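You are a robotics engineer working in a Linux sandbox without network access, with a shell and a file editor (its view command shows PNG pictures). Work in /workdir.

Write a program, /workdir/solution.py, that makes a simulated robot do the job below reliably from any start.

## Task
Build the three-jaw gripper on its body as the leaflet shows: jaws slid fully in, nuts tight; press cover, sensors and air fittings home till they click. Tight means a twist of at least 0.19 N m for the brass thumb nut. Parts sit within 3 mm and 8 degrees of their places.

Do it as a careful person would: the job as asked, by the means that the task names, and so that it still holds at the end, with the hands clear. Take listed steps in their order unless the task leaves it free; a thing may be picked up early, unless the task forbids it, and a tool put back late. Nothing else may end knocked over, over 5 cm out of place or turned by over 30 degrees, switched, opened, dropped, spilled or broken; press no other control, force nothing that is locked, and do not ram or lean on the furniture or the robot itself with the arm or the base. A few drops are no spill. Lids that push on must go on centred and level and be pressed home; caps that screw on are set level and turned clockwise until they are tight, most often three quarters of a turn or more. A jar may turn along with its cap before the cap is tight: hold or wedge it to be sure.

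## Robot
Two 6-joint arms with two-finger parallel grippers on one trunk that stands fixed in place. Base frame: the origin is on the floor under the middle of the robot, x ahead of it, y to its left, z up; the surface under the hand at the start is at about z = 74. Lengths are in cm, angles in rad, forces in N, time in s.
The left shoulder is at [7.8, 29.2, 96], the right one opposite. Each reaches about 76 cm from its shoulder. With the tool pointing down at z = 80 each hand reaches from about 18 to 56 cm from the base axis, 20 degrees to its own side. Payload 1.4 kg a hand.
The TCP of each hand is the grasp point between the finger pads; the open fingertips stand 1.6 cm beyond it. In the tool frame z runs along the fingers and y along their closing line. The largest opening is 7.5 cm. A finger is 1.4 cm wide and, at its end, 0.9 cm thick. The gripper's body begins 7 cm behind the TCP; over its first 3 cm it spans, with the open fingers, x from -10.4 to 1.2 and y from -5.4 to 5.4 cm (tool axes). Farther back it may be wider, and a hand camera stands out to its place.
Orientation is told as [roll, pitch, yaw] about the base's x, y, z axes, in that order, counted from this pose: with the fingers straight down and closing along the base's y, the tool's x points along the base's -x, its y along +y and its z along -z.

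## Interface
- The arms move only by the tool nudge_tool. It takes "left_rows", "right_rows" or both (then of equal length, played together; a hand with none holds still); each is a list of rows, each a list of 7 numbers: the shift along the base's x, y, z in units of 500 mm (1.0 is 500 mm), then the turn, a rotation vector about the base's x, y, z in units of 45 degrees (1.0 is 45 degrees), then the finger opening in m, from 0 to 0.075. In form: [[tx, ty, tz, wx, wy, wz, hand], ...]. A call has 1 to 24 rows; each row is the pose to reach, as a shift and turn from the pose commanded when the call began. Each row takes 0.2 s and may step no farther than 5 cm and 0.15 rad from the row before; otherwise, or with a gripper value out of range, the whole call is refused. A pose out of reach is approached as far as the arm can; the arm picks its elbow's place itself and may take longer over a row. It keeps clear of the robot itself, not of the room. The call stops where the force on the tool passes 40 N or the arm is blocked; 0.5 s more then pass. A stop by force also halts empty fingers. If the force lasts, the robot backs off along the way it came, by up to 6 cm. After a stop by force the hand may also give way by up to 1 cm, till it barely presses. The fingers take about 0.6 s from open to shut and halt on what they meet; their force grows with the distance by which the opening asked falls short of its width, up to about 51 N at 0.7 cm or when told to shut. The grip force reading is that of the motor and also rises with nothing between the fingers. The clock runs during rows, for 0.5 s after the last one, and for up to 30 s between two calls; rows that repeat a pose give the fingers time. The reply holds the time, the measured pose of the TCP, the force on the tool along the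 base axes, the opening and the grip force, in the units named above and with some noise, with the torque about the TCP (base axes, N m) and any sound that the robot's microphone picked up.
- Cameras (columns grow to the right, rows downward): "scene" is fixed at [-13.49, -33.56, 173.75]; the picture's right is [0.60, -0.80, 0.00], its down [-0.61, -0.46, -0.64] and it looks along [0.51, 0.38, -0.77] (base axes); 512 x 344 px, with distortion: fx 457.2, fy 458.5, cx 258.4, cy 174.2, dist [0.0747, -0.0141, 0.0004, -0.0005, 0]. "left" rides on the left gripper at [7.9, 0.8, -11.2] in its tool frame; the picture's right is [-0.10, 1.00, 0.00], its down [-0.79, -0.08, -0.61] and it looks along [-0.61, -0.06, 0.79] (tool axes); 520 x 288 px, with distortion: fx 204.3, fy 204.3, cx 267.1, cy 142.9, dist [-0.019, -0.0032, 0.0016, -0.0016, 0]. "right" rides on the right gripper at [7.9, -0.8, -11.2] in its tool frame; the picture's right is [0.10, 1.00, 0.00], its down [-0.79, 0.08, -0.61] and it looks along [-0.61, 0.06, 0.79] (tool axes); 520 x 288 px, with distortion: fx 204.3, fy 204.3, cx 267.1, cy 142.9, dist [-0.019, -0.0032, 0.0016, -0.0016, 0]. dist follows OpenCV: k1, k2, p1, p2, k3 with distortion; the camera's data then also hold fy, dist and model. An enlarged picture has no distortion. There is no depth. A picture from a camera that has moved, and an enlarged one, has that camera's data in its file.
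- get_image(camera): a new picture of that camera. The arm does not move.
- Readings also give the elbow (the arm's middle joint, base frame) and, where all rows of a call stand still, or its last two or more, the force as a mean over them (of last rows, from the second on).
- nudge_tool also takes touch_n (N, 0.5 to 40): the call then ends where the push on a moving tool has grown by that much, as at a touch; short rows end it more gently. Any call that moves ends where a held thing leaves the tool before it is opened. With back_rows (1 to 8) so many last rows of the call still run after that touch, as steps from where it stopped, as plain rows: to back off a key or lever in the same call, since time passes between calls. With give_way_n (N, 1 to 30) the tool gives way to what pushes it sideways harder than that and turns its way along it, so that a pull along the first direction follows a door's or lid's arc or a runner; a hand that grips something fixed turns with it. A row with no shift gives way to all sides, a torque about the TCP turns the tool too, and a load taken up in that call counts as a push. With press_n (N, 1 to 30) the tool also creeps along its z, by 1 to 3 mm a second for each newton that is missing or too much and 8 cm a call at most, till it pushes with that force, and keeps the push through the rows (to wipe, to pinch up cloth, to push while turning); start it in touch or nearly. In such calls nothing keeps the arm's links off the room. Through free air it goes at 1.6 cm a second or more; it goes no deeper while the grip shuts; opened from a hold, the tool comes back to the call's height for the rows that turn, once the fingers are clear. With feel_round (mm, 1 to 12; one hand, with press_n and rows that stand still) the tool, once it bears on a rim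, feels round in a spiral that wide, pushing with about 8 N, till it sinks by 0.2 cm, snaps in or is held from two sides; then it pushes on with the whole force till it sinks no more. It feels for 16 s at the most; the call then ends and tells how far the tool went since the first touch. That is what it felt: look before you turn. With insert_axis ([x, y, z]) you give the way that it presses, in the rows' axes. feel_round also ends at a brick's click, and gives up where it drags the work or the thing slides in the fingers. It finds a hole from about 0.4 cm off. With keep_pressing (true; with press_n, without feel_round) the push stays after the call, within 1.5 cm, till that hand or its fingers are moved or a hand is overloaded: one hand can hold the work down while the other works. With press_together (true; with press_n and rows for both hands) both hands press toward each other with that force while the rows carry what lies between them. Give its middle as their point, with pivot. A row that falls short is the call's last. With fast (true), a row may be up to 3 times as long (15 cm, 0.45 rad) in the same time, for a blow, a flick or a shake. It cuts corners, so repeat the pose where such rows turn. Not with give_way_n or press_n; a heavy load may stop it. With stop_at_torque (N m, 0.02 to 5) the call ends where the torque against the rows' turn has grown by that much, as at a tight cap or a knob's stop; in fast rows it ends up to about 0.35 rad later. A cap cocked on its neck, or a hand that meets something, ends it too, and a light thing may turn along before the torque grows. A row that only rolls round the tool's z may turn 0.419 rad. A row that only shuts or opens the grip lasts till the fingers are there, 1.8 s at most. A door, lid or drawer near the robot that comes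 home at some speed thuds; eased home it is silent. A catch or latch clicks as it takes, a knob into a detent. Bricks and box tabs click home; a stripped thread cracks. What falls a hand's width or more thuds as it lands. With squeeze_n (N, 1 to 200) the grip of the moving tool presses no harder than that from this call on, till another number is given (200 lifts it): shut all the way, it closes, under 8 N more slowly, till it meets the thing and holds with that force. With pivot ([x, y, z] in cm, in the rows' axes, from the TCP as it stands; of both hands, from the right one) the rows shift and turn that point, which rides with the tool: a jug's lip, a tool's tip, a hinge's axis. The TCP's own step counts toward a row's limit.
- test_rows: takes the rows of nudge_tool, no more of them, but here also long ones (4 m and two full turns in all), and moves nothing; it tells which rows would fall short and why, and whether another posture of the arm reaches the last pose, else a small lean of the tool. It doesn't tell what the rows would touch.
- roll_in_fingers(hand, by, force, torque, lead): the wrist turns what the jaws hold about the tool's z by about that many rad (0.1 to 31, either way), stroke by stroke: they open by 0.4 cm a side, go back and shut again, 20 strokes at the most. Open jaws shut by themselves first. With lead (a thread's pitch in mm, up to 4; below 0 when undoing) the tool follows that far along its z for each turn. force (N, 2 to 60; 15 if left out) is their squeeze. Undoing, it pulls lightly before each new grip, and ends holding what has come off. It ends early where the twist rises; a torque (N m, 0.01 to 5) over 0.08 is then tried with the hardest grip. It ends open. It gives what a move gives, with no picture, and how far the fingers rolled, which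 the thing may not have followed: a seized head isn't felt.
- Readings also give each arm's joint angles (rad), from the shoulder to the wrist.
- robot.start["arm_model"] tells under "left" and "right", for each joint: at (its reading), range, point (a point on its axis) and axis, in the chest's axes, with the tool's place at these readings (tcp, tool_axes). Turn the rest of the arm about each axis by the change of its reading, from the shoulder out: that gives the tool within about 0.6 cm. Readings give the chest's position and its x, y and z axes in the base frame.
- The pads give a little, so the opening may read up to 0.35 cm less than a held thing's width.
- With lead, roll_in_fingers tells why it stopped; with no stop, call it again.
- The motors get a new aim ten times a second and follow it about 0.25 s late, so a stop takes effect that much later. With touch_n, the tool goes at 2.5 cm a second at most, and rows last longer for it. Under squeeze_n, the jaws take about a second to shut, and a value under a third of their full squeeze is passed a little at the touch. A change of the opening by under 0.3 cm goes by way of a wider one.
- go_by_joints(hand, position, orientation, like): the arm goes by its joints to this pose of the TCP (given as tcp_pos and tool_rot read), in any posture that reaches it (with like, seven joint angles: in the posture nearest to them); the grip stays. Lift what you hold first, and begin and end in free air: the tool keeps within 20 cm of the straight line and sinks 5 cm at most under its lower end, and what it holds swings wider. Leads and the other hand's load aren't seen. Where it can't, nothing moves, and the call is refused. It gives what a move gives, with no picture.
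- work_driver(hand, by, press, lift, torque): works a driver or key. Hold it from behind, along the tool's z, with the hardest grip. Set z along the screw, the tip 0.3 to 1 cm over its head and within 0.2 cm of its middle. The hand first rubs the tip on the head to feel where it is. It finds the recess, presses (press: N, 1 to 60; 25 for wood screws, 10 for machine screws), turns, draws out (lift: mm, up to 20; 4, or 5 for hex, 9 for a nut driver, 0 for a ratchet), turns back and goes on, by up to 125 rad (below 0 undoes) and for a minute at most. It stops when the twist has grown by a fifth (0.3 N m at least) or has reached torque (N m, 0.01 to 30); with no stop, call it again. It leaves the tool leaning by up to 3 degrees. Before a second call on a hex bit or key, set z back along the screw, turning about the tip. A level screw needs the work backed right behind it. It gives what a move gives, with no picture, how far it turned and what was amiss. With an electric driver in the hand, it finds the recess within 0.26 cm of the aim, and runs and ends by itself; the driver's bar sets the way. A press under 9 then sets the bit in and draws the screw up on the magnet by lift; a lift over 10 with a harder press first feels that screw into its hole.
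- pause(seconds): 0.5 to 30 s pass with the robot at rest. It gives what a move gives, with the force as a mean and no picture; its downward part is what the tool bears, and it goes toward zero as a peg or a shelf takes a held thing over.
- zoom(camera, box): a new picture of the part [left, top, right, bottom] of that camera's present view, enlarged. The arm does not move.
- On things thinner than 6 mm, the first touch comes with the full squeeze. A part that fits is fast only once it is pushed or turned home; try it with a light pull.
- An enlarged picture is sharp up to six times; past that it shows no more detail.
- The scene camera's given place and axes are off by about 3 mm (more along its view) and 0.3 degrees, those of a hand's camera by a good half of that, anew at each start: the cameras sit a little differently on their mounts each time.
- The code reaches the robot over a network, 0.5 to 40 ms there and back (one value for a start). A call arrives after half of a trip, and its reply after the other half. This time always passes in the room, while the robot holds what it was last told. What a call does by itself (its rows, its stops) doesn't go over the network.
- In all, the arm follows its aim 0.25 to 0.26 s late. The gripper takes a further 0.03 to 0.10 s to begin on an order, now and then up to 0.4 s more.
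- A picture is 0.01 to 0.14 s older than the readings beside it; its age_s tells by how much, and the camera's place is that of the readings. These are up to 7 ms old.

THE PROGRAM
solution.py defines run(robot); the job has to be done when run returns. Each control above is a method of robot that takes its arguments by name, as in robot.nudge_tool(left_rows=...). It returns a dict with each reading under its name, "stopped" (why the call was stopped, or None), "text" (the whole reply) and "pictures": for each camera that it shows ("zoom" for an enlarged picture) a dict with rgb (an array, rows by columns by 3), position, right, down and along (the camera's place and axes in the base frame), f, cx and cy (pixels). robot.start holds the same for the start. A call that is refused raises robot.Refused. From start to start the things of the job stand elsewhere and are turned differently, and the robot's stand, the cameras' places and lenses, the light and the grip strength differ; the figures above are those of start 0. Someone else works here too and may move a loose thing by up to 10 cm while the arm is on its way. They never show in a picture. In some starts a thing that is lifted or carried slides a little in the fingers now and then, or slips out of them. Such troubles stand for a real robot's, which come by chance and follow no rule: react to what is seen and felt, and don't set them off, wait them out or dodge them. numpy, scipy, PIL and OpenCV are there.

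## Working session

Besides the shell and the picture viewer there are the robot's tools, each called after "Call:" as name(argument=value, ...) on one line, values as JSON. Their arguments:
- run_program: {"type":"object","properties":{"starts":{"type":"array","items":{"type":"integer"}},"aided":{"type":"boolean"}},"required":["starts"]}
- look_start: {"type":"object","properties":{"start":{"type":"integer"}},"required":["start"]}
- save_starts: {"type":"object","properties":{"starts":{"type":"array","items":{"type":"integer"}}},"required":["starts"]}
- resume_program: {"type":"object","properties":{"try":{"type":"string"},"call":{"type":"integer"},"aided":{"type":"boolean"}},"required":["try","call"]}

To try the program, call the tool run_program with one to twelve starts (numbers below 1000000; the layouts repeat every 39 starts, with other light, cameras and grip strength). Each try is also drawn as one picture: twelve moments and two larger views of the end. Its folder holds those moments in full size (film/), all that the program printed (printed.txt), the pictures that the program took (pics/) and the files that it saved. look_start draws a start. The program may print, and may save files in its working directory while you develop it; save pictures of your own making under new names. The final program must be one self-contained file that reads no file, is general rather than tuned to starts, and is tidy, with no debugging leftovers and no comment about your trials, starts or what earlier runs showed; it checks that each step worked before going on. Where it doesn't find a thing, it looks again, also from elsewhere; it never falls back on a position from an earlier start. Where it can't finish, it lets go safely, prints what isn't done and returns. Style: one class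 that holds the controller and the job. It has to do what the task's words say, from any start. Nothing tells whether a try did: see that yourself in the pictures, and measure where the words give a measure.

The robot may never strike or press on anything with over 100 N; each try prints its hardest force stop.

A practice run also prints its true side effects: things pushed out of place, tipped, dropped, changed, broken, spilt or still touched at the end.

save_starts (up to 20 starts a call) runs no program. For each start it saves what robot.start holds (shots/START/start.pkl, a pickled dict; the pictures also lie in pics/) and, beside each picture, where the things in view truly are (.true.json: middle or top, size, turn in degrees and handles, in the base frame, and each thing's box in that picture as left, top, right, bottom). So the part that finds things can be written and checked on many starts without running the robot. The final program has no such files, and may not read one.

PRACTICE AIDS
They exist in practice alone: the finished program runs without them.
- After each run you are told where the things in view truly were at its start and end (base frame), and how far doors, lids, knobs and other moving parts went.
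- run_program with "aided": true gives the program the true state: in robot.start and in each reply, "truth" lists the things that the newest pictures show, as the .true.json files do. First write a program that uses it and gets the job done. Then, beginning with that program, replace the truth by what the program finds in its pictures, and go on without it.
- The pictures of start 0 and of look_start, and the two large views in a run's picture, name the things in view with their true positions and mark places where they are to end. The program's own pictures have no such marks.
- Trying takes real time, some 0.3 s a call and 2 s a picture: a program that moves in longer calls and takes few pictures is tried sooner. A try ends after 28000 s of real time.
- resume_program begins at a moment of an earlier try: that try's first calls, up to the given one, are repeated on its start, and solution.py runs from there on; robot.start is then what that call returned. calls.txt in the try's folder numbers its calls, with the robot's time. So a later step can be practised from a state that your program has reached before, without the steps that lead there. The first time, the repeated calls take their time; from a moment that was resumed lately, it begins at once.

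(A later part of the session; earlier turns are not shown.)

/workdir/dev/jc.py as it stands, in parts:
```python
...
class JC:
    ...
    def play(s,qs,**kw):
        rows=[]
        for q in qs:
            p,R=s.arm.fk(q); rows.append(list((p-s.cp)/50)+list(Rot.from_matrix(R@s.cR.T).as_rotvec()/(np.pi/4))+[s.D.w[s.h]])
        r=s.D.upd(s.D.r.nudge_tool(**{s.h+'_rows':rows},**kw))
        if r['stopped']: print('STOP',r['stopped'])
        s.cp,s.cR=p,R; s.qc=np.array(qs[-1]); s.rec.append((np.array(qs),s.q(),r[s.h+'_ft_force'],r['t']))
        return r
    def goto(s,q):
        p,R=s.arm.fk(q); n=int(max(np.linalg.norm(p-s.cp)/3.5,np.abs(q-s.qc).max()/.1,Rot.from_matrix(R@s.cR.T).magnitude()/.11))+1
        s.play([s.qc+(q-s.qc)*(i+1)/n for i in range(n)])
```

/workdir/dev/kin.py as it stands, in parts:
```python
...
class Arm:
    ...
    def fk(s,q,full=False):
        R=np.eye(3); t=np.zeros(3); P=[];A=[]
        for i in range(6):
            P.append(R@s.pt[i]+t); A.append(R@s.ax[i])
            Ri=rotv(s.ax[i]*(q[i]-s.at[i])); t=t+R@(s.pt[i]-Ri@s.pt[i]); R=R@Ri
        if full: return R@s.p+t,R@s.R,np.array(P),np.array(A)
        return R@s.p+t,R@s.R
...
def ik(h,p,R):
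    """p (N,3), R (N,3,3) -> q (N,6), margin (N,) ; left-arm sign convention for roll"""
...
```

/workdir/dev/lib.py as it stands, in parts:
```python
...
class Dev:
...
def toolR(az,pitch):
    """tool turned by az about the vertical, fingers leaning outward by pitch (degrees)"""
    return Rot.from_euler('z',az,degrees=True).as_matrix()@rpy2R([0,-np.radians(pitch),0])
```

```bash
cd /workdir; cat runs/*011*/printed.txt; tail -n 24 runs/*012*/printed.txt; tail -n 24 runs/*013*/printed.txt
```

```text
q0 [-0.3285  0.7167  1.1567  1.0064  1.5761  0.0198]
ramp
1 0.0040000000000000036 [ 0.0093 -0.0101  0.0047  0.0059  0.0018  0.0062] [ 0.0053 -0.0141  0.0007  0.0019 -0.0022  0.0022]
1 0.008000000000000007 [ 0.009  -0.0068  0.005   0.0098  0.002   0.0075] [ 0.001  -0.0148 -0.003   0.0018 -0.006  -0.0005]
1 0.01200000000000001 [ 0.0104 -0.0035  0.0107  0.0092  0.007   0.0092] [-0.0016 -0.0155 -0.0013 -0.0028 -0.005  -0.0028]
1 0.016000000000000014 [0.0115 0.004  0.0115 0.0141 0.0091 0.0098] [-0.0045 -0.012  -0.0045 -0.0019 -0.0069 -0.0062]
1 0.020000000000000018 [0.014  0.0075 0.012  0.0186 0.0119 0.0111] [-0.006  -0.0125 -0.008  -0.0014 -0.0081 -0.0089]
1 0.02400000000000002 [0.019  0.011  0.0141 0.0215 0.0173 0.0205] [-0.005  -0.013  -0.0099 -0.0025 -0.0067 -0.0035]
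1 0.028000000000000025 [0.0216 0.0142 0.0183 0.0285 0.0198 0.0199] [-0.0064 -0.0138 -0.0097  0.0005 -0.0082 -0.0081]
1 0.03200000000000003 [0.0271 0.017  0.026  0.0286 0.0262 0.0271] [-0.0049 -0.015  -0.006  -0.0034 -0.0058 -0.0049]
1 0.03600000000000003 [0.0295 0.0215 0.0305 0.0302 0.0295 0.0288] [-0.0065 -0.0145 -0.0055 -0.0058 -0.0065 -0.0072]
1 0.040000000000000036 [0.0351 0.0284 0.0409 0.0342 0.0314 0.0367] [-0.0049 -0.0116  0.0009 -0.0058 -0.0086 -0.0033]
1 0.04400000000000004 [0.0387 0.029  0.0477 0.0355 0.0367 0.0375] [-0.0053 -0.015   0.0037 -0.0085 -0.0073 -0.0065]
1 0.04800000000000004 [0.0407 0.0355 0.0515 0.0444 0.0391 0.0381] [-0.0073 -0.0125  0.0035 -0.0036 -0.0089 -0.0099]
1 0.052000000000000046 [0.0459 0.041  0.0492 0.0509 0.0449 0.0483] [-0.0061 -0.011  -0.0028 -0.0011 -0.0071 -0.0037]
1 0.05600000000000005 [0.0511 0.0446 0.0494 0.0545 0.0493 0.0499] [-0.0049 -0.0114 -0.0066 -0.0015 -0.0067 -0.0061]
1 0.06000000000000005 [0.0549 0.0514 0.0536 0.0598 0.0523 0.0518] [-0.0051 -0.0086 -0.0064 -0.0002 -0.0077 -0.0082]
1 0.06400000000000006 [0.0581 0.0513 0.0598 0.0597 0.0556 0.0535] [-0.0059 -0.0127 -0.0042 -0.0043 -0.0084 -0.0105]
-1 0.06000000000000005 [0.0577 0.052  0.0589 0.0616 0.0558 0.0573] [-0.0023 -0.008  -0.0011  0.0016 -0.0042 -0.0027]
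-1 0.05600000000000005 [0.0555 0.0516 0.0591 0.0586 0.0542 0.0566] [-0.0005 -0.0044  0.0031  0.0026 -0.0018  0.0006]
-1 0.052000000000000046 [0.0538 0.0511 0.0586 0.0551 0.0526 0.0557] [ 0.0018 -0.0009  0.0066  0.0031  0.0006  0.0037]
-1 0.04800000000000004 [0.0528 0.0508 0.0547 0.0516 0.0523 0.0553] [0.0048 0.0028 0.0067 0.0036 0.0043 0.0073]
-1 0.04400000000000004 [0.0501 0.0512 0.0515 0.0478 0.0477 0.0543] [0.0061 0.0072 0.0075 0.0038 0.0037 0.0103]
-1 0.040000000000000036 [0.0465 0.0489 0.0494 0.0391 0.0451 0.045 ] [ 0.0065  0.0089  0.0094 -0.0009  0.0051  0.005 ]
-1 0.03600000000000003 [0.0422 0.0494 0.0445 0.0384 0.0437 0.0448] [0.0062 0.0134 0.0085 0.0024 0.0077 0.0088]
-1 0.03200000000000003 [0.0384 0.048  0.0304 0.0418 0.0414 0.0424] [ 0.0064  0.016  -0.0016  0.0098  0.0094  0.0104]
-1 0.028000000000000025 [0.0344 0.048  0.0202 0.041  0.037  0.0373] [ 0.0064  0.02   -0.0078  0.013   0.009   0.0093]
-1 0.02400000000000002 [0.0278 0.0457 0.0219 0.0362 0.0259 0.0295] [ 0.0038  0.0217 -0.0021  0.0122  0.0019  0.0055]
-1 0.020000000000000018 [0.0259 0.0412 0.0204 0.0344 0.026  0.0286] [0.0059 0.0212 0.0004 0.0144 0.006  0.0086]
-1 0.016000000000000014 [0.0211 0.0292 0.0204 0.0148 0.0196 0.0216] [ 0.0051  0.0132  0.0044 -0.0012  0.0036  0.0056]
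-1 0.01200000000000001 [0.0161 0.0282 0.0196 0.0115 0.017  0.0206] [ 0.0041  0.0162  0.0076 -0.0005  0.005   0.0086]
-1 0.008000000000000007 [0.0108 0.0269 0.0145 0.0113 0.0136 0.0111] [0.0028 0.0189 0.0065 0.0033 0.0056 0.0031]
-1 0.0040000000000000036 [0.0092 0.0192 0.0124 0.0081 0.0134 0.0112] [0.0052 0.0152 0.0084 0.0041 0.0094 0.0072]
-1 0.0 [ 0.0036  0.0145  0.0118 -0.0011  0.004   0.0025] [ 0.0036  0.0145  0.0118 -0.0011  0.004   0.0025]
-1 -0.0040000000000000036 [ 0.0009  0.0106  0.0101 -0.0037  0.0041  0.0031] [0.0049 0.0146 0.0141 0.0003 0.0081 0.0071]
-1 -0.008000000000000007 [-0.0013  0.0073  0.0048 -0.004   0.0017 -0.001 ] [0.0067 0.0153 0.0128 0.004  0.0097 0.007 ]
-1 -0.01200000000000001 [-0.0052  0.0065 -0.0132 -0.0059 -0.0028 -0.0034] [ 0.0068  0.0185 -0.0012  0.0061  0.0092  0.0086]
-1 -0.016000000000000014 [-0.0107  0.0008 -0.0146 -0.0132 -0.0102 -0.0135] [0.0053 0.0168 0.0014 0.0028 0.0058 0.0025]
-1 -0.020000000000000018 [-0.0155 -0.0014 -0.0172 -0.0119 -0.0119 -0.0149] [0.0045 0.0186 0.0028 0.0081 0.0081 0.0051]
-1 -0.02400000000000002 [-0.0175 -0.005  -0.0199 -0.0147 -0.0147 -0.0168] [0.0065 0.019  0.0041 0.0093 0.0093 0.0072]
-1 -0.028000000000000025 [-0.0225 -0.0091 -0.0219 -0.0203 -0.0172 -0.0198] [0.0055 0.0189 0.0061 0.0077 0.0108 0.0082]
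-1 -0.03200000000000003 [-0.0248 -0.01   -0.0294 -0.0206 -0.0213 -0.0268] [0.0072 0.022  0.0026 0.0114 0.0107 0.0052]
1 -0.028000000000000025 [-0.0242 -0.0112 -0.0273 -0.0274 -0.0225 -0.0269] [0.0038 0.0168 0.0007 0.0006 0.0055 0.0011]
1 -0.02400000000000002 [-0.0242 -0.0113 -0.0272 -0.0273 -0.0234 -0.0269] [-0.0002  0.0127 -0.0032 -0.0033  0.0006 -0.0029]
1 -0.020000000000000018 [-0.0224 -0.0107 -0.0206 -0.0239 -0.0228 -0.0231] [-0.0024  0.0093 -0.0006 -0.0039 -0.0028 -0.0031]
1 -0.016000000000000014 [-0.0176 -0.0102 -0.0203 -0.0217 -0.0132 -0.0169] [-0.0016  0.0058 -0.0043 -0.0057  0.0028 -0.0009]
1 -0.01200000000000001 [-0.0155 -0.01   -0.0171 -0.0171 -0.0117 -0.0163] [-0.0035  0.002  -0.0051 -0.0051  0.0003 -0.0043]
1 -0.008000000000000007 [-0.0136 -0.0101 -0.0153 -0.0108 -0.0117 -0.0164] [-0.0056 -0.0021 -0.0073 -0.0028 -0.0037 -0.0084]
1 -0.0040000000000000036 [-0.0089 -0.0093 -0.0089 -0.0079 -0.0098 -0.0083] [-0.0049 -0.0053 -0.0049 -0.0039 -0.0058 -0.0043]
1 0.0 [-0.0033 -0.0097  0.0012 -0.0079 -0.0028 -0.0064] [-0.0033 -0.0097  0.0012 -0.0079 -0.0028 -0.0064]
1 0.0040000000000000036 [-0.0023 -0.0065  0.0008  0.0049  0.002  -0.0005] [-0.0063 -0.0105 -0.0032  0.0009 -0.002  -0.0045]
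1 0.008000000000000007 [ 0.0016 -0.0063  0.0091  0.0018  0.     -0.0006] [-0.0064 -0.0143  0.0011 -0.0062 -0.008  -0.0086]
1 0.01200000000000001 [ 0.0054 -0.0029  0.0098  0.0058  0.0055  0.0008] [-0.0066 -0.0149 -0.0022 -0.0062 -0.0065 -0.0112]
1 0.016000000000000014 [ 0.011  -0.0012  0.0184  0.008   0.0108  0.0096] [-0.005  -0.0172  0.0024 -0.008  -0.0052 -0.0064]
1 0.020000000000000018 [0.014  0.0023 0.0236 0.0117 0.0139 0.0106] [-0.006  -0.0177  0.0036 -0.0083 -0.0061 -0.0094]
1 0.02400000000000002 [0.0193 0.0103 0.0232 0.0217 0.0169 0.0187] [-0.0047 -0.0137 -0.0008 -0.0023 -0.0071 -0.0053]
1 0.028000000000000025 [0.0226 0.0166 0.0257 0.0267 0.0224 0.0204] [-0.0054 -0.0114 -0.0023 -0.0013 -0.0056 -0.0076]
1 0.03200000000000003 [0.0273 0.0174 0.0289 0.0274 0.0276 0.0222] [-0.0047 -0.0146 -0.0031 -0.0046 -0.0044 -0.0098]
steps
[-0.011  -0.0061  0.005  -0.0192 -0.045  -0.002 ] [0.01   0.0179 0.0019 0.0029 0.0094 0.0021]
[ 0.048   0.0193 -0.0639 -0.0632 -0.0084 -0.0104] [-0.001  -0.0168  0.0052  0.0082  0.0054  0.0077]
[-0.1775 -0.0168 -0.0267  0.0141  0.0014 -0.0198] [ 0.003   0.0248  0.0056 -0.0043  0.0028  0.0059]
[ 0.127   0.0225  0.0486  0.0999 -0.0104  0.0205] [-0.0069 -0.0159 -0.0017 -0.0094 -0.0016 -0.007 ]
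[ 0.0246 -0.0162 -0.0068 -0.0996  0.0108 -0.0006] [-0.0069  0.0153  0.0222  0.0055 -0.0012 -0.0011]
[-0.0855 -0.0092 -0.0002  0.0646  0.0281  0.0074] [ 0.0033  0.0214 -0.0072 -0.003  -0.0067 -0.0005]
[ 0.0078 -0.0014  0.0427  0.0451 -0.0583  0.0515] [-0.0067  0.016  -0.0117 -0.0056  0.0087 -0.0069]
[ 0.1002  0.0101 -0.0062 -0.0843  0.1206  0.0206] [-0.0065 -0.0194  0.0081  0.0004 -0.0066 -0.0087]
[ 0.0231  0.0354 -0.0026 -0.0334 -0.0648 -0.0463] [-0.0062 -0.0107  0.0009  0.0118  0.0018  0.0102]
[-0.1454 -0.0178  0.0082  0.0688 -0.0535 -0.0683] [ 0.0029  0.0175  0.0055 -0.0147  0.0073  0.0078]
[ 0.036  -0.077   0.0484 -0.039   0.0659  0.011 ] [-0.0037  0.0188 -0.0116  0.006  -0.0025 -0.0014]
[ 0.0993  0.0997 -0.0356 -0.0816 -0.0071  0.0399] [-0.0054 -0.006   0.0081  0.0098  0.0043 -0.0086]
[-0.0179 -0.0687  0.0413  0.0232 -0.0319  0.0137] [ 0.0057  0.0222 -0.01   -0.0112  0.0081 -0.0074]
[-0.0485  0.102  -0.0684  0.0463  0.0023 -0.0904] [ 0.0049 -0.0068  0.0033  0.0007 -0.0038  0.0035]
degauss
Traceback (most recent call last):
  File "solution.py", line 20, in run
    J.play([q+A*(1-k//2/11.)*(-1)**(k//2) for k in range(24)]); print(J.q()-J.qc)
    ~~~~~~^^^^^^^^^^^^^^^^^^^^^^^^^^^^^^^^^^^^^^^^^^^^^^^^^^^^
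  File "/workdir/dev/jc.py", line 20, in play
    r=s.D.upd(s.D.r.nudge_tool(**{s.h+'_rows':rows},**kw))
              ~~~~~~~~~~~~~~~~^^^^^^^^^^^^^^^^^^^^^^^^^^^
Refused: row 3 steps farther than a row can; nothing moved
q0 [-0.3285  0.7167  1.1567  1.0064  1.5761  0.0198]
ramp
1 0.0040000000000000036 [ 0.0043 -0.0136  0.0229 -0.0027  0.0017 -0.0075] [ 0.0003 -0.0176  0.0189 -0.0067 -0.0023 -0.0115]
1 0.008000000000000007 [ 0.0098 -0.0079  0.0213 -0.0014  0.0047  0.0031] [ 0.0018 -0.0159  0.0133 -0.0094 -0.0033 -0.0049]
1 0.01200000000000001 [0.0092 0.0007 0.016  0.0088 0.0047 0.0077] [-0.0028 -0.0113  0.004  -0.0032 -0.0073 -0.0043]
1 0.016000000000000014 [0.0114 0.0007 0.0168 0.0081 0.0095 0.0079] [-0.0046 -0.0153  0.0008 -0.0079 -0.0065 -0.0081]
1 0.020000000000000018 [0.0161 0.0064 0.0189 0.0121 0.0164 0.0151] [-0.0039 -0.0136 -0.0011 -0.0079 -0.0036 -0.0049]
1 0.02400000000000002 [0.02   0.0106 0.0252 0.0126 0.0221 0.0156] [-0.004  -0.0134  0.0012 -0.0114 -0.0019 -0.0084]
1 0.028000000000000025 [0.0209 0.0115 0.0262 0.0179 0.0218 0.0215] [-0.0071 -0.0165 -0.0018 -0.0101 -0.0062 -0.0065]
1 0.03200000000000003 [0.0238 0.015  0.0338 0.0199 0.0258 0.0221] [-0.0082 -0.017   0.0018 -0.0121 -0.0062 -0.0099]
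1 0.03600000000000003 [0.029  0.0236 0.0373 0.0283 0.0271 0.0242] [-0.007  -0.0124  0.0013 -0.0077 -0.0089 -0.0118]
1 0.040000000000000036 [0.0372 0.0305 0.044  0.0332 0.0354 0.0323] [-0.0028 -0.0095  0.004  -0.0068 -0.0046 -0.0077]
1 0.04400000000000004 [0.039  0.0303 0.0473 0.032  0.0402 0.0392] [-0.005  -0.0137  0.0033 -0.012  -0.0038 -0.0048]
1 0.04800000000000004 [0.0442 0.0326 0.0471 0.0408 0.0452 0.0408] [-0.0038 -0.0154 -0.0009 -0.0072 -0.0028 -0.0072]
1 0.052000000000000046 [0.0488 0.0358 0.0528 0.0421 0.0489 0.0487] [-0.0032 -0.0162  0.0008 -0.0099 -0.0031 -0.0033]
1 0.05600000000000005 [0.0496 0.0412 0.0612 0.049  0.0497 0.0502] [-0.0064 -0.0148  0.0052 -0.007  -0.0063 -0.0058]
1 0.06000000000000005 [0.0562 0.0447 0.0703 0.0586 0.0556 0.0535] [-0.0038 -0.0153  0.0103 -0.0014 -0.0044 -0.0065]
1 0.06400000000000006 [0.0576 0.0476 0.0735 0.0546 0.0578 0.0608] [-0.0064 -0.0164  0.0095 -0.0094 -0.0062 -0.0032]
-1 0.06000000000000005 [0.0577 0.0472 0.0733 0.0557 0.0578 0.0603] [-0.0023 -0.0128  0.0133 -0.0043 -0.0022  0.0003]
-1 0.05600000000000005 [0.0559 0.0471 0.0688 0.0455 0.0555 0.0593] [-0.0001 -0.0089  0.0128 -0.0105 -0.0005  0.0033]
-1 0.052000000000000046 [0.0521 0.0476 0.0668 0.0494 0.0526 0.0529] [ 0.0001 -0.0044  0.0148 -0.0026  0.0006  0.0009]
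-1 0.04800000000000004 [0.0512 0.047  0.0665 0.0463 0.0489 0.052 ] [ 0.0032 -0.001   0.0185 -0.0017  0.0009  0.004 ]
-1 0.04400000000000004 [0.0496 0.046  0.0533 0.0456 0.0506 0.0521] [0.0056 0.002  0.0093 0.0016 0.0066 0.0081]
-1 0.040000000000000036 [0.0472 0.0473 0.0516 0.0428 0.0488 0.0514] [0.0072 0.0073 0.0116 0.0028 0.0088 0.0114]
-1 0.03600000000000003 [0.041  0.0462 0.047  0.0387 0.0418 0.0433] [0.005  0.0102 0.011  0.0027 0.0058 0.0073]
-1 0.03200000000000003 [0.0376 0.0461 0.0422 0.0334 0.0416 0.0416] [0.0056 0.0141 0.0102 0.0014 0.0096 0.0096]
-1 0.028000000000000025 [0.0322 0.0396 0.0417 0.0209 0.0328 0.0308] [ 0.0042  0.0116  0.0137 -0.0071  0.0048  0.0028]
-1 0.02400000000000002 [0.029  0.0394 0.037  0.0211 0.0278 0.0303] [ 0.005   0.0154  0.013  -0.0029  0.0038  0.0063]
-1 0.020000000000000018 [0.0258 0.0376 0.0333 0.0194 0.0277 0.0296] [ 0.0058  0.0176  0.0133 -0.0006  0.0077  0.0096]
-1 0.016000000000000014 [0.0224 0.0328 0.0246 0.0175 0.025  0.0218] [0.0064 0.0168 0.0086 0.0015 0.009  0.0058]
-1 0.01200000000000001 [0.0179 0.0305 0.0229 0.0158 0.0188 0.0221] [0.0059 0.0185 0.0109 0.0038 0.0068 0.0101]
-1 0.008000000000000007 [0.0128 0.0223 0.0202 0.0029 0.0157 0.0121] [ 0.0048  0.0143  0.0122 -0.0051  0.0077  0.0041]
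-1 0.0040000000000000036 [0.0079 0.0222 0.0121 0.0035 0.0088 0.0111] [ 0.0039  0.0182  0.0081 -0.0005  0.0048  0.0071]
-1 0.0 [0.0058 0.0162 0.0091 0.0002 0.007  0.011 ] [0.0058 0.0162 0.0091 0.0002 0.007  0.011 ]
-1 -0.0040000000000000036 [ 0.0017  0.0134  0.0066 -0.0028  0.0041  0.0015] [0.0057 0.0174 0.0106 0.0012 0.0081 0.0055]
-1 -0.008000000000000007 [-0.002   0.01   -0.0013 -0.0016  0.0022  0.0017] [0.006  0.018  0.0067 0.0064 0.0102 0.0097]
-1 -0.01200000000000001 [-0.0064  0.0065 -0.0114 -0.0043 -0.0053 -0.0059] [0.0056 0.0185 0.0006 0.0077 0.0067 0.0061]
-1 -0.016000000000000014 [-0.0106  0.0025 -0.0116 -0.0117 -0.0069 -0.007 ] [0.0054 0.0185 0.0044 0.0043 0.0091 0.009 ]
-1 -0.020000000000000018 [-0.0139 -0.0005 -0.0123 -0.0139 -0.0123 -0.0146] [0.0061 0.0195 0.0077 0.0061 0.0077 0.0054]
-1 -0.02400000000000002 [-0.0195 -0.0082 -0.012  -0.0253 -0.0172 -0.0149] [ 0.0045  0.0158  0.012  -0.0013  0.0068  0.0091]
-1 -0.028000000000000025 [-0.023  -0.008  -0.0168 -0.0257 -0.0225 -0.022 ] [0.005  0.02   0.0112 0.0023 0.0055 0.006 ]
-1 -0.03200000000000003 [-0.0249 -0.0134 -0.0209 -0.0291 -0.0225 -0.0219] [0.0071 0.0186 0.0111 0.0029 0.0095 0.0101]
1 -0.028000000000000025 [-0.0246 -0.0152 -0.0191 -0.0343 -0.0225 -0.0217] [ 0.0034  0.0128  0.0089 -0.0063  0.0055  0.0063]
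1 -0.02400000000000002 [-0.022  -0.0188 -0.01   -0.0276 -0.0216 -0.0219] [ 0.002   0.0052  0.014  -0.0036  0.0024  0.0021]
1 -0.020000000000000018 [-0.0209 -0.0183 -0.0088 -0.0235 -0.021  -0.0219] [-0.0009  0.0017  0.0112 -0.0035 -0.001  -0.0019]
1 -0.016000000000000014 [-0.0196 -0.02   -0.0011 -0.0271 -0.0212 -0.0213] [-0.0036 -0.004   0.0149 -0.0111 -0.0052 -0.0053]
1 -0.01200000000000001 [-0.0172 -0.0185 -0.0007 -0.0197 -0.016  -0.0147] [-0.0052 -0.0065  0.0113 -0.0077 -0.004  -0.0027]
1 -0.008000000000000007 [-0.0143 -0.0184  0.0005 -0.0207 -0.0134 -0.0123] [-0.0063 -0.0104  0.0085 -0.0127 -0.0054 -0.0043]
1 -0.0040000000000000036 [-0.0091 -0.0181  0.0042 -0.0134 -0.0122 -0.0107] [-0.0051 -0.0141  0.0082 -0.0094 -0.0082 -0.0067]
1 0.0 [-0.0053 -0.0169  0.004  -0.0115 -0.0065 -0.0055] [-0.0053 -0.0169  0.004  -0.0115 -0.0065 -0.0055]
1 0.0040000000000000036 [-0.0028 -0.0114  0.0053 -0.0014 -0.0051 -0.0042] [-0.0068 -0.0154  0.0013 -0.0054 -0.0091 -0.0082]
1 0.008000000000000007 [ 0.0018 -0.0081  0.007   0.003   0.0045  0.0035] [-0.0062 -0.0161 -0.001  -0.005  -0.0035 -0.0045]
1 0.01200000000000001 [0.0075 0.0029 0.0073 0.0144 0.0062 0.0039] [-0.0045 -0.0091 -0.0047  0.0024 -0.0058 -0.0081]
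1 0.016000000000000014 [0.0106 0.0041 0.0137 0.0142 0.0072 0.0139] [-0.0054 -0.0119 -0.0023 -0.0018 -0.0088 -0.0021]
1 0.020000000000000018 [0.0152 0.0046 0.0194 0.0128 0.0115 0.0151] [-0.0048 -0.0154 -0.0006 -0.0072 -0.0085 -0.0049]
1 0.02400000000000002 [0.019  0.0056 0.0252 0.0149 0.0177 0.0151] [-0.005  -0.0184  0.0012 -0.0091 -0.0063 -0.0089]
1 0.028000000000000025 [0.021  0.0114 0.026  0.0232 0.0194 0.0236] [-0.007  -0.0166 -0.002  -0.0048 -0.0086 -0.0044]
1 0.03200000000000003 [0.0283 0.0138 0.037  0.0227 0.0263 0.0268] [-0.0037 -0.0182  0.005  -0.0093 -0.0057 -0.0052]
steps
[-0.0139 -0.0026  0.0017 -0.012  -0.0468 -0.0049] [0.0082 0.0178 0.0067 0.0055 0.0063 0.0037]
[ 0.0493  0.0174 -0.0615 -0.0694 -0.0012 -0.0073] [-0.0014 -0.0187  0.0125  0.0046  0.0095  0.0125]
[-0.1756 -0.0228 -0.0195  0.0073 -0.0019 -0.0252] [ 0.0045  0.0167  0.0201 -0.0148  0.0037  0.0052]
[ 0.1235  0.0229  0.0424  0.1006 -0.0094  0.0193] [-0.0089 -0.0235  0.0066 -0.0191  0.0003 -0.009 ]
[ 0.0251  0.0002 -0.0276 -0.0859  0.0069 -0.0018] [-0.0084  0.0242  0.0098  0.0094 -0.0031 -0.0042]
[-0.0885 -0.0265  0.0187  0.0515  0.0294  0.0049] [-0.0013  0.0128 -0.0008 -0.0123 -0.0073 -0.0062]
[ 0.0133  0.0003  0.0459  0.0555 -0.0573  0.0528] [-0.0058  0.0092 -0.002  -0.0044  0.0091 -0.0113]
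[ 0.1     0.0187 -0.012  -0.0769  0.1184  0.0226] [-0.0057 -0.0177  0.012   0.0091 -0.0084 -0.011 ]
[ 0.0241  0.0245  0.0007 -0.0537 -0.0596 -0.0476] [-0.0045 -0.0198  0.0081  0.0001  0.0051  0.0066]
[-0.1482 -0.0067  0.002   0.0941 -0.0543 -0.0621] [ 0.0019  0.0195  0.0065 -0.001   0.0098  0.0104]
[ 0.0352 -0.0821  0.0422 -0.0522  0.0631  0.0099] [-0.0055  0.0157 -0.0168  0.0063 -0.0028  0.0002]
[ 0.0986  0.0971 -0.0314 -0.0779 -0.0087  0.0381] [-0.0079 -0.0117  0.0071  0.0138  0.0024 -0.0089]
[-0.0189 -0.0769  0.0576  0.0148 -0.0347  0.0133] [ 0.0021  0.0083  0.0053 -0.0156  0.0034 -0.0081]
[-0.047   0.1032 -0.0666  0.0382  0.0053 -0.0862] [ 0.0029 -0.0195  0.0204 -0.0117 -0.0055  0.007 ]
degauss
Traceback (most recent call last):
  File "solution.py", line 20, in run
    J.play([q+A*(1-k//2/11.)*(-1)**(k//2) for k in range(24)]); print(J.q()-J.qc)
    ~~~~~~^^^^^^^^^^^^^^^^^^^^^^^^^^^^^^^^^^^^^^^^^^^^^^^^^^^^
  File "/workdir/dev/jc.py", line 20, in play
    r=s.D.upd(s.D.r.nudge_tool(**{s.h+'_rows':rows},**kw))
              ~~~~~~~~~~~~~~~~^^^^^^^^^^^^^^^^^^^^^^^^^^^
Refused: row 3 steps farther than a row can; nothing moved
q0 [-0.3285  0.7167  1.1567  1.0064  1.5761  0.0198]
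ramp
1 0.0040000000000000036 [ 0.0004 -0.0121  0.011   0.0047  0.0039 -0.0041] [-0.0036 -0.0161  0.007   0.0007 -0.0001 -0.0081]
1 0.008000000000000007 [ 0.0047 -0.0058  0.0113  0.0052  0.0049  0.0029] [-0.0033 -0.0138  0.0033 -0.0028 -0.0031 -0.0051]
1 0.01200000000000001 [ 0.0045 -0.0024  0.0115  0.0073  0.004   0.0029] [-0.0075 -0.0144 -0.0005 -0.0047 -0.008  -0.0091]
1 0.016000000000000014 [0.0096 0.003  0.013  0.0112 0.0072 0.0044] [-0.0064 -0.013  -0.003  -0.0048 -0.0088 -0.0116]
1 0.020000000000000018 [0.0113 0.0066 0.0194 0.0164 0.0085 0.0098] [-0.0087 -0.0134 -0.0006 -0.0036 -0.0115 -0.0102]
1 0.02400000000000002 [0.0184 0.0094 0.0216 0.0186 0.0159 0.0113] [-0.0056 -0.0146 -0.0024 -0.0054 -0.0081 -0.0127]
1 0.028000000000000025 [0.0208 0.014  0.024  0.0241 0.0163 0.019 ] [-0.0072 -0.014  -0.004  -0.0039 -0.0117 -0.009 ]
1 0.03200000000000003 [0.0261 0.0204 0.0283 0.0281 0.0243 0.0266] [-0.0059 -0.0116 -0.0037 -0.0039 -0.0077 -0.0054]
1 0.03600000000000003 [0.0306 0.0265 0.0352 0.0351 0.0284 0.0275] [-0.0054 -0.0095 -0.0008 -0.0009 -0.0076 -0.0085]
1 0.040000000000000036 [0.0334 0.0267 0.0394 0.0338 0.0313 0.0338] [-0.0066 -0.0133 -0.0006 -0.0062 -0.0087 -0.0062]
1 0.04400000000000004 [0.0401 0.0299 0.0424 0.0404 0.0368 0.0387] [-0.0039 -0.0141 -0.0016 -0.0036 -0.0072 -0.0053]
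1 0.04800000000000004 [0.0422 0.0389 0.044  0.044  0.0373 0.0389] [-0.0058 -0.0091 -0.004  -0.004  -0.0107 -0.0091]
1 0.052000000000000046 [0.0475 0.0395 0.0464 0.0447 0.0438 0.049 ] [-0.0045 -0.0125 -0.0056 -0.0073 -0.0082 -0.003 ]
1 0.05600000000000005 [0.0545 0.0471 0.0527 0.0579 0.0502 0.0521] [-0.0015 -0.0089 -0.0033  0.0019 -0.0058 -0.0039]
1 0.06000000000000005 [0.0541 0.0517 0.0535 0.0612 0.0522 0.0569] [-0.0059 -0.0083 -0.0065  0.0012 -0.0078 -0.0031]
1 0.06400000000000006 [0.06   0.0547 0.0585 0.0631 0.0592 0.0604] [-0.004  -0.0093 -0.0055 -0.0009 -0.0048 -0.0036]
-1 0.06000000000000005 [0.0597 0.0547 0.0582 0.0631 0.0593 0.0603] [-0.0003 -0.0053 -0.0018  0.0031 -0.0007  0.0003]
-1 0.05600000000000005 [0.0572 0.054  0.0599 0.0601 0.0579 0.0595] [ 0.0012 -0.002   0.0039  0.0041  0.0019  0.0035]
-1 0.052000000000000046 [0.0539 0.0541 0.0587 0.0515 0.0562 0.0558] [ 0.0019  0.0021  0.0067 -0.0005  0.0042  0.0038]
-1 0.04800000000000004 [0.0543 0.0533 0.0584 0.048  0.0573 0.0549] [ 0.0063  0.0053  0.0104 -0.      0.0093  0.0069]
-1 0.04400000000000004 [0.0503 0.0535 0.0479 0.0498 0.0519 0.054 ] [0.0063 0.0095 0.0039 0.0058 0.0079 0.01  ]
-1 0.040000000000000036 [0.0455 0.051  0.0411 0.05   0.0468 0.0456] [0.0055 0.011  0.0011 0.01   0.0068 0.0056]
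-1 0.03600000000000003 [0.0438 0.0518 0.0379 0.046  0.0471 0.0456] [0.0078 0.0158 0.0019 0.01   0.0111 0.0096]
-1 0.03200000000000003 [0.0382 0.0495 0.0358 0.0394 0.0402 0.0433] [0.0062 0.0175 0.0038 0.0074 0.0082 0.0113]
-1 0.028000000000000025 [0.033  0.0474 0.0337 0.0378 0.0347 0.0327] [0.005  0.0194 0.0057 0.0098 0.0067 0.0047]
-1 0.02400000000000002 [0.0328 0.0444 0.0254 0.0353 0.0346 0.0326] [0.0088 0.0204 0.0014 0.0113 0.0106 0.0086]
-1 0.020000000000000018 [0.0249 0.0397 0.0252 0.0243 0.0296 0.0291] [0.0049 0.0197 0.0052 0.0043 0.0096 0.0091]
-1 0.016000000000000014 [0.0204 0.039  0.0119 0.0252 0.0213 0.0203] [ 0.0044  0.023  -0.0041  0.0092  0.0053  0.0043]
-1 0.01200000000000001 [0.0141 0.0338 0.0118 0.0198 0.0154 0.0196] [ 0.0021  0.0218 -0.0002  0.0078  0.0034  0.0076]
-1 0.008000000000000007 [0.0118 0.029  0.0116 0.0162 0.0146 0.0155] [0.0038 0.021  0.0036 0.0082 0.0066 0.0075]
-1 0.0040000000000000036 [0.0086 0.0236 0.006  0.0129 0.0109 0.0064] [0.0046 0.0196 0.002  0.0089 0.0069 0.0024]
-1 0.0 [0.0021 0.0223 0.0044 0.0107 0.0039 0.0062] [0.0021 0.0223 0.0044 0.0107 0.0039 0.0062]
-1 -0.0040000000000000036 [ 0.0005  0.0162 -0.0013  0.0074  0.0036 -0.0011] [0.0045 0.0202 0.0027 0.0114 0.0076 0.0029]
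-1 -0.008000000000000007 [-0.0035  0.0076 -0.0042 -0.0012  0.0006 -0.002 ] [0.0045 0.0156 0.0038 0.0068 0.0086 0.006 ]
-1 -0.01200000000000001 [-0.009   0.0063 -0.0113 -0.0015 -0.009  -0.0083] [0.003  0.0183 0.0007 0.0105 0.003  0.0037]
-1 -0.016000000000000014 [-0.0097  0.0057 -0.0152 -0.0019 -0.0074 -0.0095] [0.0063 0.0217 0.0008 0.0141 0.0086 0.0065]
-1 -0.020000000000000018 [-0.0137  0.0005 -0.0224 -0.0093 -0.0101 -0.0131] [ 0.0063  0.0205 -0.0024  0.0107  0.0099  0.0069]
-1 -0.02400000000000002 [-0.0172 -0.0036 -0.0229 -0.0133 -0.0124 -0.0147] [0.0068 0.0204 0.0011 0.0107 0.0116 0.0093]
-1 -0.028000000000000025 [-0.0227 -0.0082 -0.0227 -0.0189 -0.0211 -0.0199] [0.0053 0.0198 0.0053 0.0091 0.0069 0.0081]
-1 -0.03200000000000003 [-0.0289 -0.0114 -0.029  -0.0202 -0.028  -0.0296] [0.0031 0.0206 0.003  0.0118 0.004  0.0024]
1 -0.028000000000000025 [-0.0277 -0.0144 -0.0289 -0.0221 -0.0258 -0.0296] [ 0.0003  0.0136 -0.0009  0.0059  0.0022 -0.0016]
1 -0.02400000000000002 [-0.0244 -0.0169 -0.0171 -0.0282 -0.0257 -0.0285] [-0.0004  0.0071  0.0069 -0.0042 -0.0017 -0.0045]
1 -0.020000000000000018 [-0.0236 -0.0164 -0.0152 -0.0222 -0.0248 -0.0256] [-0.0036  0.0036  0.0048 -0.0022 -0.0048 -0.0056]
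1 -0.016000000000000014 [-0.0219 -0.0147 -0.0156 -0.0165 -0.0227 -0.0253] [-0.0059  0.0013  0.0004 -0.0005 -0.0067 -0.0093]
1 -0.01200000000000001 [-0.017  -0.0154 -0.0104 -0.01   -0.018  -0.018 ] [-0.005  -0.0034  0.0016  0.002  -0.006  -0.006 ]
1 -0.008000000000000007 [-0.0137 -0.015  -0.0065 -0.0132 -0.0162 -0.017 ] [-0.0057 -0.007   0.0015 -0.0052 -0.0082 -0.009 ]
1 -0.0040000000000000036 [-0.0106 -0.0144 -0.004  -0.0058 -0.0126 -0.0091] [-0.0066 -0.0104  0.     -0.0018 -0.0086 -0.0051]
1 0.0 [-0.0049 -0.0129 -0.0024 -0.003  -0.0049 -0.0083] [-0.0049 -0.0129 -0.0024 -0.003  -0.0049 -0.0083]
1 0.0040000000000000036 [-0.0011 -0.0119  0.0038 -0.0033 -0.003   0.0001] [-0.0051 -0.0159 -0.0002 -0.0073 -0.007  -0.0039]
1 0.008000000000000007 [ 0.0003 -0.0084  0.0087 -0.003  -0.0031 -0.0013] [-0.0077 -0.0164  0.0007 -0.011  -0.0111 -0.0093]
1 0.01200000000000001 [ 0.0088 -0.0026  0.0113  0.0025  0.0053  0.0025] [-0.0032 -0.0146 -0.0007 -0.0095 -0.0067 -0.0095]
1 0.016000000000000014 [0.0111 0.0048 0.0153 0.0122 0.0088 0.0111] [-0.0049 -0.0112 -0.0007 -0.0038 -0.0072 -0.0049]
1 0.020000000000000018 [0.017  0.0064 0.017  0.0121 0.0142 0.0135] [-0.003  -0.0136 -0.003  -0.0079 -0.0058 -0.0065]
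1 0.02400000000000002 [0.0178 0.0087 0.0251 0.0143 0.0141 0.0155] [-0.0062 -0.0153  0.0011 -0.0097 -0.0099 -0.0085]
1 0.028000000000000025 [0.0223 0.0115 0.0266 0.0201 0.0196 0.0251] [-0.0057 -0.0165 -0.0014 -0.0079 -0.0084 -0.0029]
1 0.03200000000000003 [0.0268 0.0201 0.0267 0.0268 0.0261 0.0261] [-0.0052 -0.0119 -0.0053 -0.0052 -0.0059 -0.0059]
steps
[-0.0122 -0.0045  0.0024 -0.0143 -0.0432 -0.0022] [ 0.0084  0.0222 -0.0029  0.0073  0.0096  0.0058]
[ 0.0484  0.0182 -0.0669 -0.0613 -0.0057 -0.0175] [-0.0021 -0.0136 -0.0026  0.0145  0.0083  0.0043]
[-0.1779 -0.029  -0.0118  0.0055  0.0002 -0.0151] [ 0.0014  0.0156  0.0127 -0.0066  0.0046  0.0071]
[ 0.1293  0.0254  0.0518  0.0925 -0.0057  0.0148] [-0.0061 -0.022   0.0086 -0.019   0.005  -0.0116]
[ 0.0262 -0.0028 -0.0362 -0.0849  0.0025  0.0027] [-0.0045  0.0226  0.0031  0.0105 -0.0029 -0.0023]
[-0.088  -0.0204  0.0151  0.0588  0.0251  0.0016] [ 0.0031  0.0174 -0.0111 -0.0038 -0.0114 -0.0075]
[ 0.0105  0.0008  0.0477  0.0454 -0.0515  0.0588] [-0.0042  0.0142 -0.0105 -0.006   0.0108 -0.0066]
[ 0.0981  0.0155 -0.0034 -0.0774  0.1169  0.0232] [-0.006  -0.0159  0.0121  0.007  -0.0082 -0.0058]
[ 0.0241  0.0269 -0.0016 -0.0433 -0.0597 -0.0495] [-0.0047 -0.0156  0.0058  0.0084  0.0053  0.0099]
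[-0.1458 -0.0075  0.002   0.0824 -0.0538 -0.0694] [ 0.0041  0.0228  0.0041 -0.0044  0.0104  0.0064]
[ 0.0346 -0.0853  0.0498 -0.0489  0.0577  0.0067] [-0.004   0.0157 -0.0115  0.0063 -0.0076 -0.007 ]
[ 0.1004  0.0956 -0.0346 -0.0901 -0.002   0.0487] [-0.0046 -0.0132  0.0092  0.0016  0.0043 -0.0054]
[-0.017  -0.0613  0.038   0.0388 -0.032   0.0119] [ 0.0074  0.0225 -0.0122 -0.0038  0.008  -0.0061]
[-0.0499  0.094  -0.0596  0.0325  0.0016 -0.0836] [ 0.0052 -0.0145  0.0098 -0.0056 -0.0046  0.0116]
degauss
Traceback (most recent call last):
  File "solution.py", line 20, in run
    J.play([q+A*(1-k//2/11.)*(-1)**(k//2) for k in range(24)]); print(J.q()-J.qc)
    ~~~~~~^^^^^^^^^^^^^^^^^^^^^^^^^^^^^^^^^^^^^^^^^^^^^^^^^^^^
  File "/workdir/dev/jc.py", line 20, in play
    r=s.D.upd(s.D.r.nudge_tool(**{s.h+'_rows':rows},**kw))
              ~~~~~~~~~~~~~~~~^^^^^^^^^^^^^^^^^^^^^^^^^^^
Refused: row 3 steps farther than a row can; nothing movedtail: cannot open 'runs/*012*/printed.txt' for reading: No such file or directory
tail: cannot open 'runs/*013*/printed.txt' for reading: No such file or directory
```

```bash
cd /workdir; cat > solution.py <<'EOF'
import sys; sys.path.insert(0,'/workdir/dev')
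from jc import *
def run(robot):
    t0=time.time()
    D=Dev(robot); h='left'; J=JC(D,h)
    q0=ik(h,np.array([50,45,90.]),toolR(20,15))[0][0]
    J.goto(q0)
    rng=np.random.default_rng(0)
    A=np.array([.009,.024,-.016,-.013,.012,.012]); out=[]
    for name,seq in (('p2',[1.5*(1-k/26)*(-1)**k for k in range(23)]+[0]),
                     ('p4',[1.3*(1-k//2/16)*(-1)**(k//2) for k in range(22)]+[0]),
                     ('p2s',[1.5*(1-k/12)*(-1)**k for k in range(11)]+[0]),
                     ('p2b',[1.0*(1-k/36)*(-1)**k for k in range(23)]+[0])):
        E=[];X=[]
        for i in range(8):
            q=q0+rng.normal(size=6)*.01
            J.play([q]); J.play([q+A*s for s in seq]); E.append(J.q()-J.qc); X.append(J.arm.fk(J.q())[0]-J.cp)
        out.append((name,np.mean(E,0),np.std(E,0),np.mean(X,0),np.std(X,0)))
    for o in out: print(*o)
    print('real',t0%1000,time.time()-t0,D.last['t'])
    pickle.dump(J.rec,open('rec.pkl','wb'))
EOF
```

```text
(no output)
```

Call:
run_program(starts=[2,41])

```text
start 2: the program ran to its end; ended at 176 s after 65 calls; force stops 0; side effects: none; picture: runs/012_start2/film.png
truly, at the start (base frame, cm): red buffer ring middle [34.1, 47.8, 74.6], turned 9.0 degrees; steel piston middle [62.5, 9.9, 75.7], turned -40.0 degrees; dark steel jaw middle [64.1, 44.7, 76.9], turned -179.0 degrees; blue stepped block middle [45.1, 57.4, 75.1], turned -135.0 degrees; green grip sleeve middle [38.0, -9.9, 75.1], turned 60.0 degrees; dark steel jaw middle [47.4, 41.9, 76.9], turned -153.0 degrees; blue stepped block middle [39.7, 37.4, 75.1], turned -118.0 degrees; green grip sleeve middle [38.1, -15.3, 75.1], turned -133.0 degrees; dark steel jaw middle [65.2, 37.3, 76.9], turned 178.0 degrees;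 blue stepped block middle [32.6, 31.6, 75.1], turned 90.0 degrees; green grip sleeve middle [29.1, 9.4, 75.1], turned -58.0 degrees; black round cover middle [35.2, 23.5, 74.7], turned 83.0 degrees; brass thumb nut middle [30.9, 15.0, 74.7], turned -55.0 degrees; brass thumb nut middle [63.1, -7.0, 74.7], turned 3.0 degrees; brass thumb nut middle [33.0, -31.0, 74.7], turned 136.0 degrees; orange sensor middle [60.5, 1.1, 76.7], turned -155.0 degrees
truly, at the end (base frame, cm): red buffer ring middle [34.1, 47.8, 74.6], turned 9.0 degrees; steel piston middle [62.5, 9.9, 75.7], turned -40.0 degrees; dark steel jaw middle [64.1, 44.7, 76.9], turned -179.0 degrees; blue stepped block middle [45.1, 57.4, 75.1], turned -135.0 degrees; green grip sleeve middle [38.0, -9.9, 75.1], turned 60.0 degrees; dark steel jaw middle [47.4, 41.9, 76.9], turned -153.0 degrees; blue stepped block middle [39.7, 37.4, 75.1], turned -118.0 degrees; green grip sleeve middle [38.1, -15.3, 75.1], turned -133.0 degrees; dark steel jaw middle [65.2, 37.3, 76.9], turned 178.0 degrees; blue stepped block middle [32.6, 31.6, 75.1], turned 90.0 degrees; green grip sleeve middle [29.1, 9.4, 75.1], turned -58.0 degrees; black round cover middle [35.2, 23.5, 74.7], turned 83.0 degrees; brass thumb nut middle [30.9, 15.0, 74.7], turned -55.0 degrees; brass thumb nut middle [63.1, -7.0, 74.7], turned 3.0 degrees; brass thumb nut middle [33.0, -31.0, 74.7], turned 136.0 degrees; orange sensor middle [60.5, 1.1, 76.7], turned -155.0 degrees
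p2 [-0.      0.004   0.0001  0.0009 -0.0006 -0.    ] [0.0011 0.0012 0.0034 0.0023 0.0006 0.0015] [-0.0442 -0.0247 -0.1831] [0.0613 0.0459 0.0569]
p4 [ 0.0005  0.0049 -0.0015  0.0002  0.001   0.0008] [0.0009 0.0016 0.0052 0.0036 0.0022 0.0017] [ 0.0069 -0.0097 -0.1765] [0.068  0.0652 0.1595]
p2s [ 0.0001  0.0062 -0.0018  0.0017 -0.0009 -0.0003] [0.0012 0.0017 0.0038 0.0028 0.0011 0.0011] [-0.0252 -0.0269 -0.231 ] [0.0393 0.0621 0.0653]
p2b [-0.0002  0.0038  0.0006  0.0005 -0.0004 -0.0017] [0.0014 0.0011 0.0017 0.0015 0.0013 0.0018] [-0.0501 -0.008  -0.1861] [0.0406 0.0525 0.0666]
real 297.4759614467621 173.24892807006836 176.5

start 41: the program ran to its end; ended at 176 s after 65 calls; force stops 0; side effects: none; picture: runs/012_start41/film.png
truly, at the start (base frame, cm): red buffer ring middle [34.1, 47.8, 74.6], turned 9.0 degrees; steel piston middle [62.5, 9.9, 75.7], turned -40.0 degrees; dark steel jaw middle [64.1, 44.7, 76.9], turned -179.0 degrees; blue stepped block middle [45.1, 57.4, 75.1], turned -135.0 degrees; green grip sleeve middle [38.0, -9.9, 75.1], turned 60.0 degrees; dark steel jaw middle [47.4, 41.9, 76.9], turned -153.0 degrees; blue stepped block middle [39.7, 37.4, 75.1], turned -118.0 degrees; green grip sleeve middle [38.1, -15.3, 75.1], turned -133.0 degrees; dark steel jaw middle [65.2, 37.3, 76.9], turned 178.0 degrees; blue stepped block middle [32.6, 31.6, 75.1], turned 90.0 degrees; green grip sleeve middle [29.1, 9.4, 75.1], turned -58.0 degrees; black round cover middle [35.2, 23.5, 74.7], turned 83.0 degrees; brass thumb nut middle [30.9, 15.0, 74.7], turned -55.0 degrees; brass thumb nut middle [63.1, -7.0, 74.7], turned 3.0 degrees; brass thumb nut middle [33.0, -31.0, 74.7], turned 136.0 degrees; orange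 sensor middle [60.5, 1.1, 76.7], turned -155.0 degrees
truly, at the end (base frame, cm): red buffer ring middle [34.1, 47.8, 74.6], turned 9.0 degrees; steel piston middle [62.5, 9.9, 75.7], turned -40.0 degrees; dark steel jaw middle [64.1, 44.7, 76.9], turned -179.0 degrees; blue stepped block middle [45.1, 57.4, 75.1], turned -135.0 degrees; green grip sleeve middle [38.0, -9.9, 75.1], turned 60.0 degrees; dark steel jaw middle [47.4, 41.9, 76.9], turned -153.0 degrees; blue stepped block middle [39.7, 37.4, 75.1], turned -118.0 degrees; green grip sleeve middle [38.1, -15.3, 75.1], turned -133.0 degrees; dark steel jaw middle [65.2, 37.3, 76.9], turned 178.0 degrees; blue stepped block middle [32.6, 31.6, 75.1], turned 90.0 degrees; green grip sleeve middle [29.1, 9.4, 75.1], turned -58.0 degrees; black round cover middle [35.2, 23.5, 74.7], turned 83.0 degrees; brass thumb nut middle [30.9, 15.0, 74.7], turned -55.0 degrees; brass thumb nut middle [63.1, -7.0, 74.7], turned 3.0 degrees; brass thumb nut middle [33.0, -31.0, 74.7], turned 136.0 degrees; orange sensor middle [60.5, 1.1, 76.7], turned -155.0 degrees
p2 [ 0.0008 -0.0001  0.0065 -0.0033  0.0006  0.0001] [0.0011 0.0029 0.0047 0.0045 0.0018 0.0019] [-0.0742 -0.054  -0.1654] [0.041  0.0601 0.13  ]
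p4 [ 0.0004  0.0003  0.0061 -0.0053  0.0017  0.0015] [0.0015 0.0026 0.0054 0.004  0.0015 0.0023] [-0.0318 -0.0065 -0.168 ] [0.0753 0.0565 0.1493]
p2s [-0.0001  0.0014  0.0048 -0.0022  0.0005  0.0009] [0.0009 0.0016 0.0032 0.0025 0.0008 0.0023] [-0.0791 -0.0196 -0.1907] [0.0402 0.0523 0.0753]
p2b [ 0.0006  0.0007  0.0074 -0.0048  0.0011  0.0001] [0.0003 0.0019 0.0037 0.0034 0.0013 0.0018] [-0.0717 -0.0346 -0.2247] [0.0451 0.0253 0.0764]
real 283.6689667701721 178.8923261165619 176.0
```

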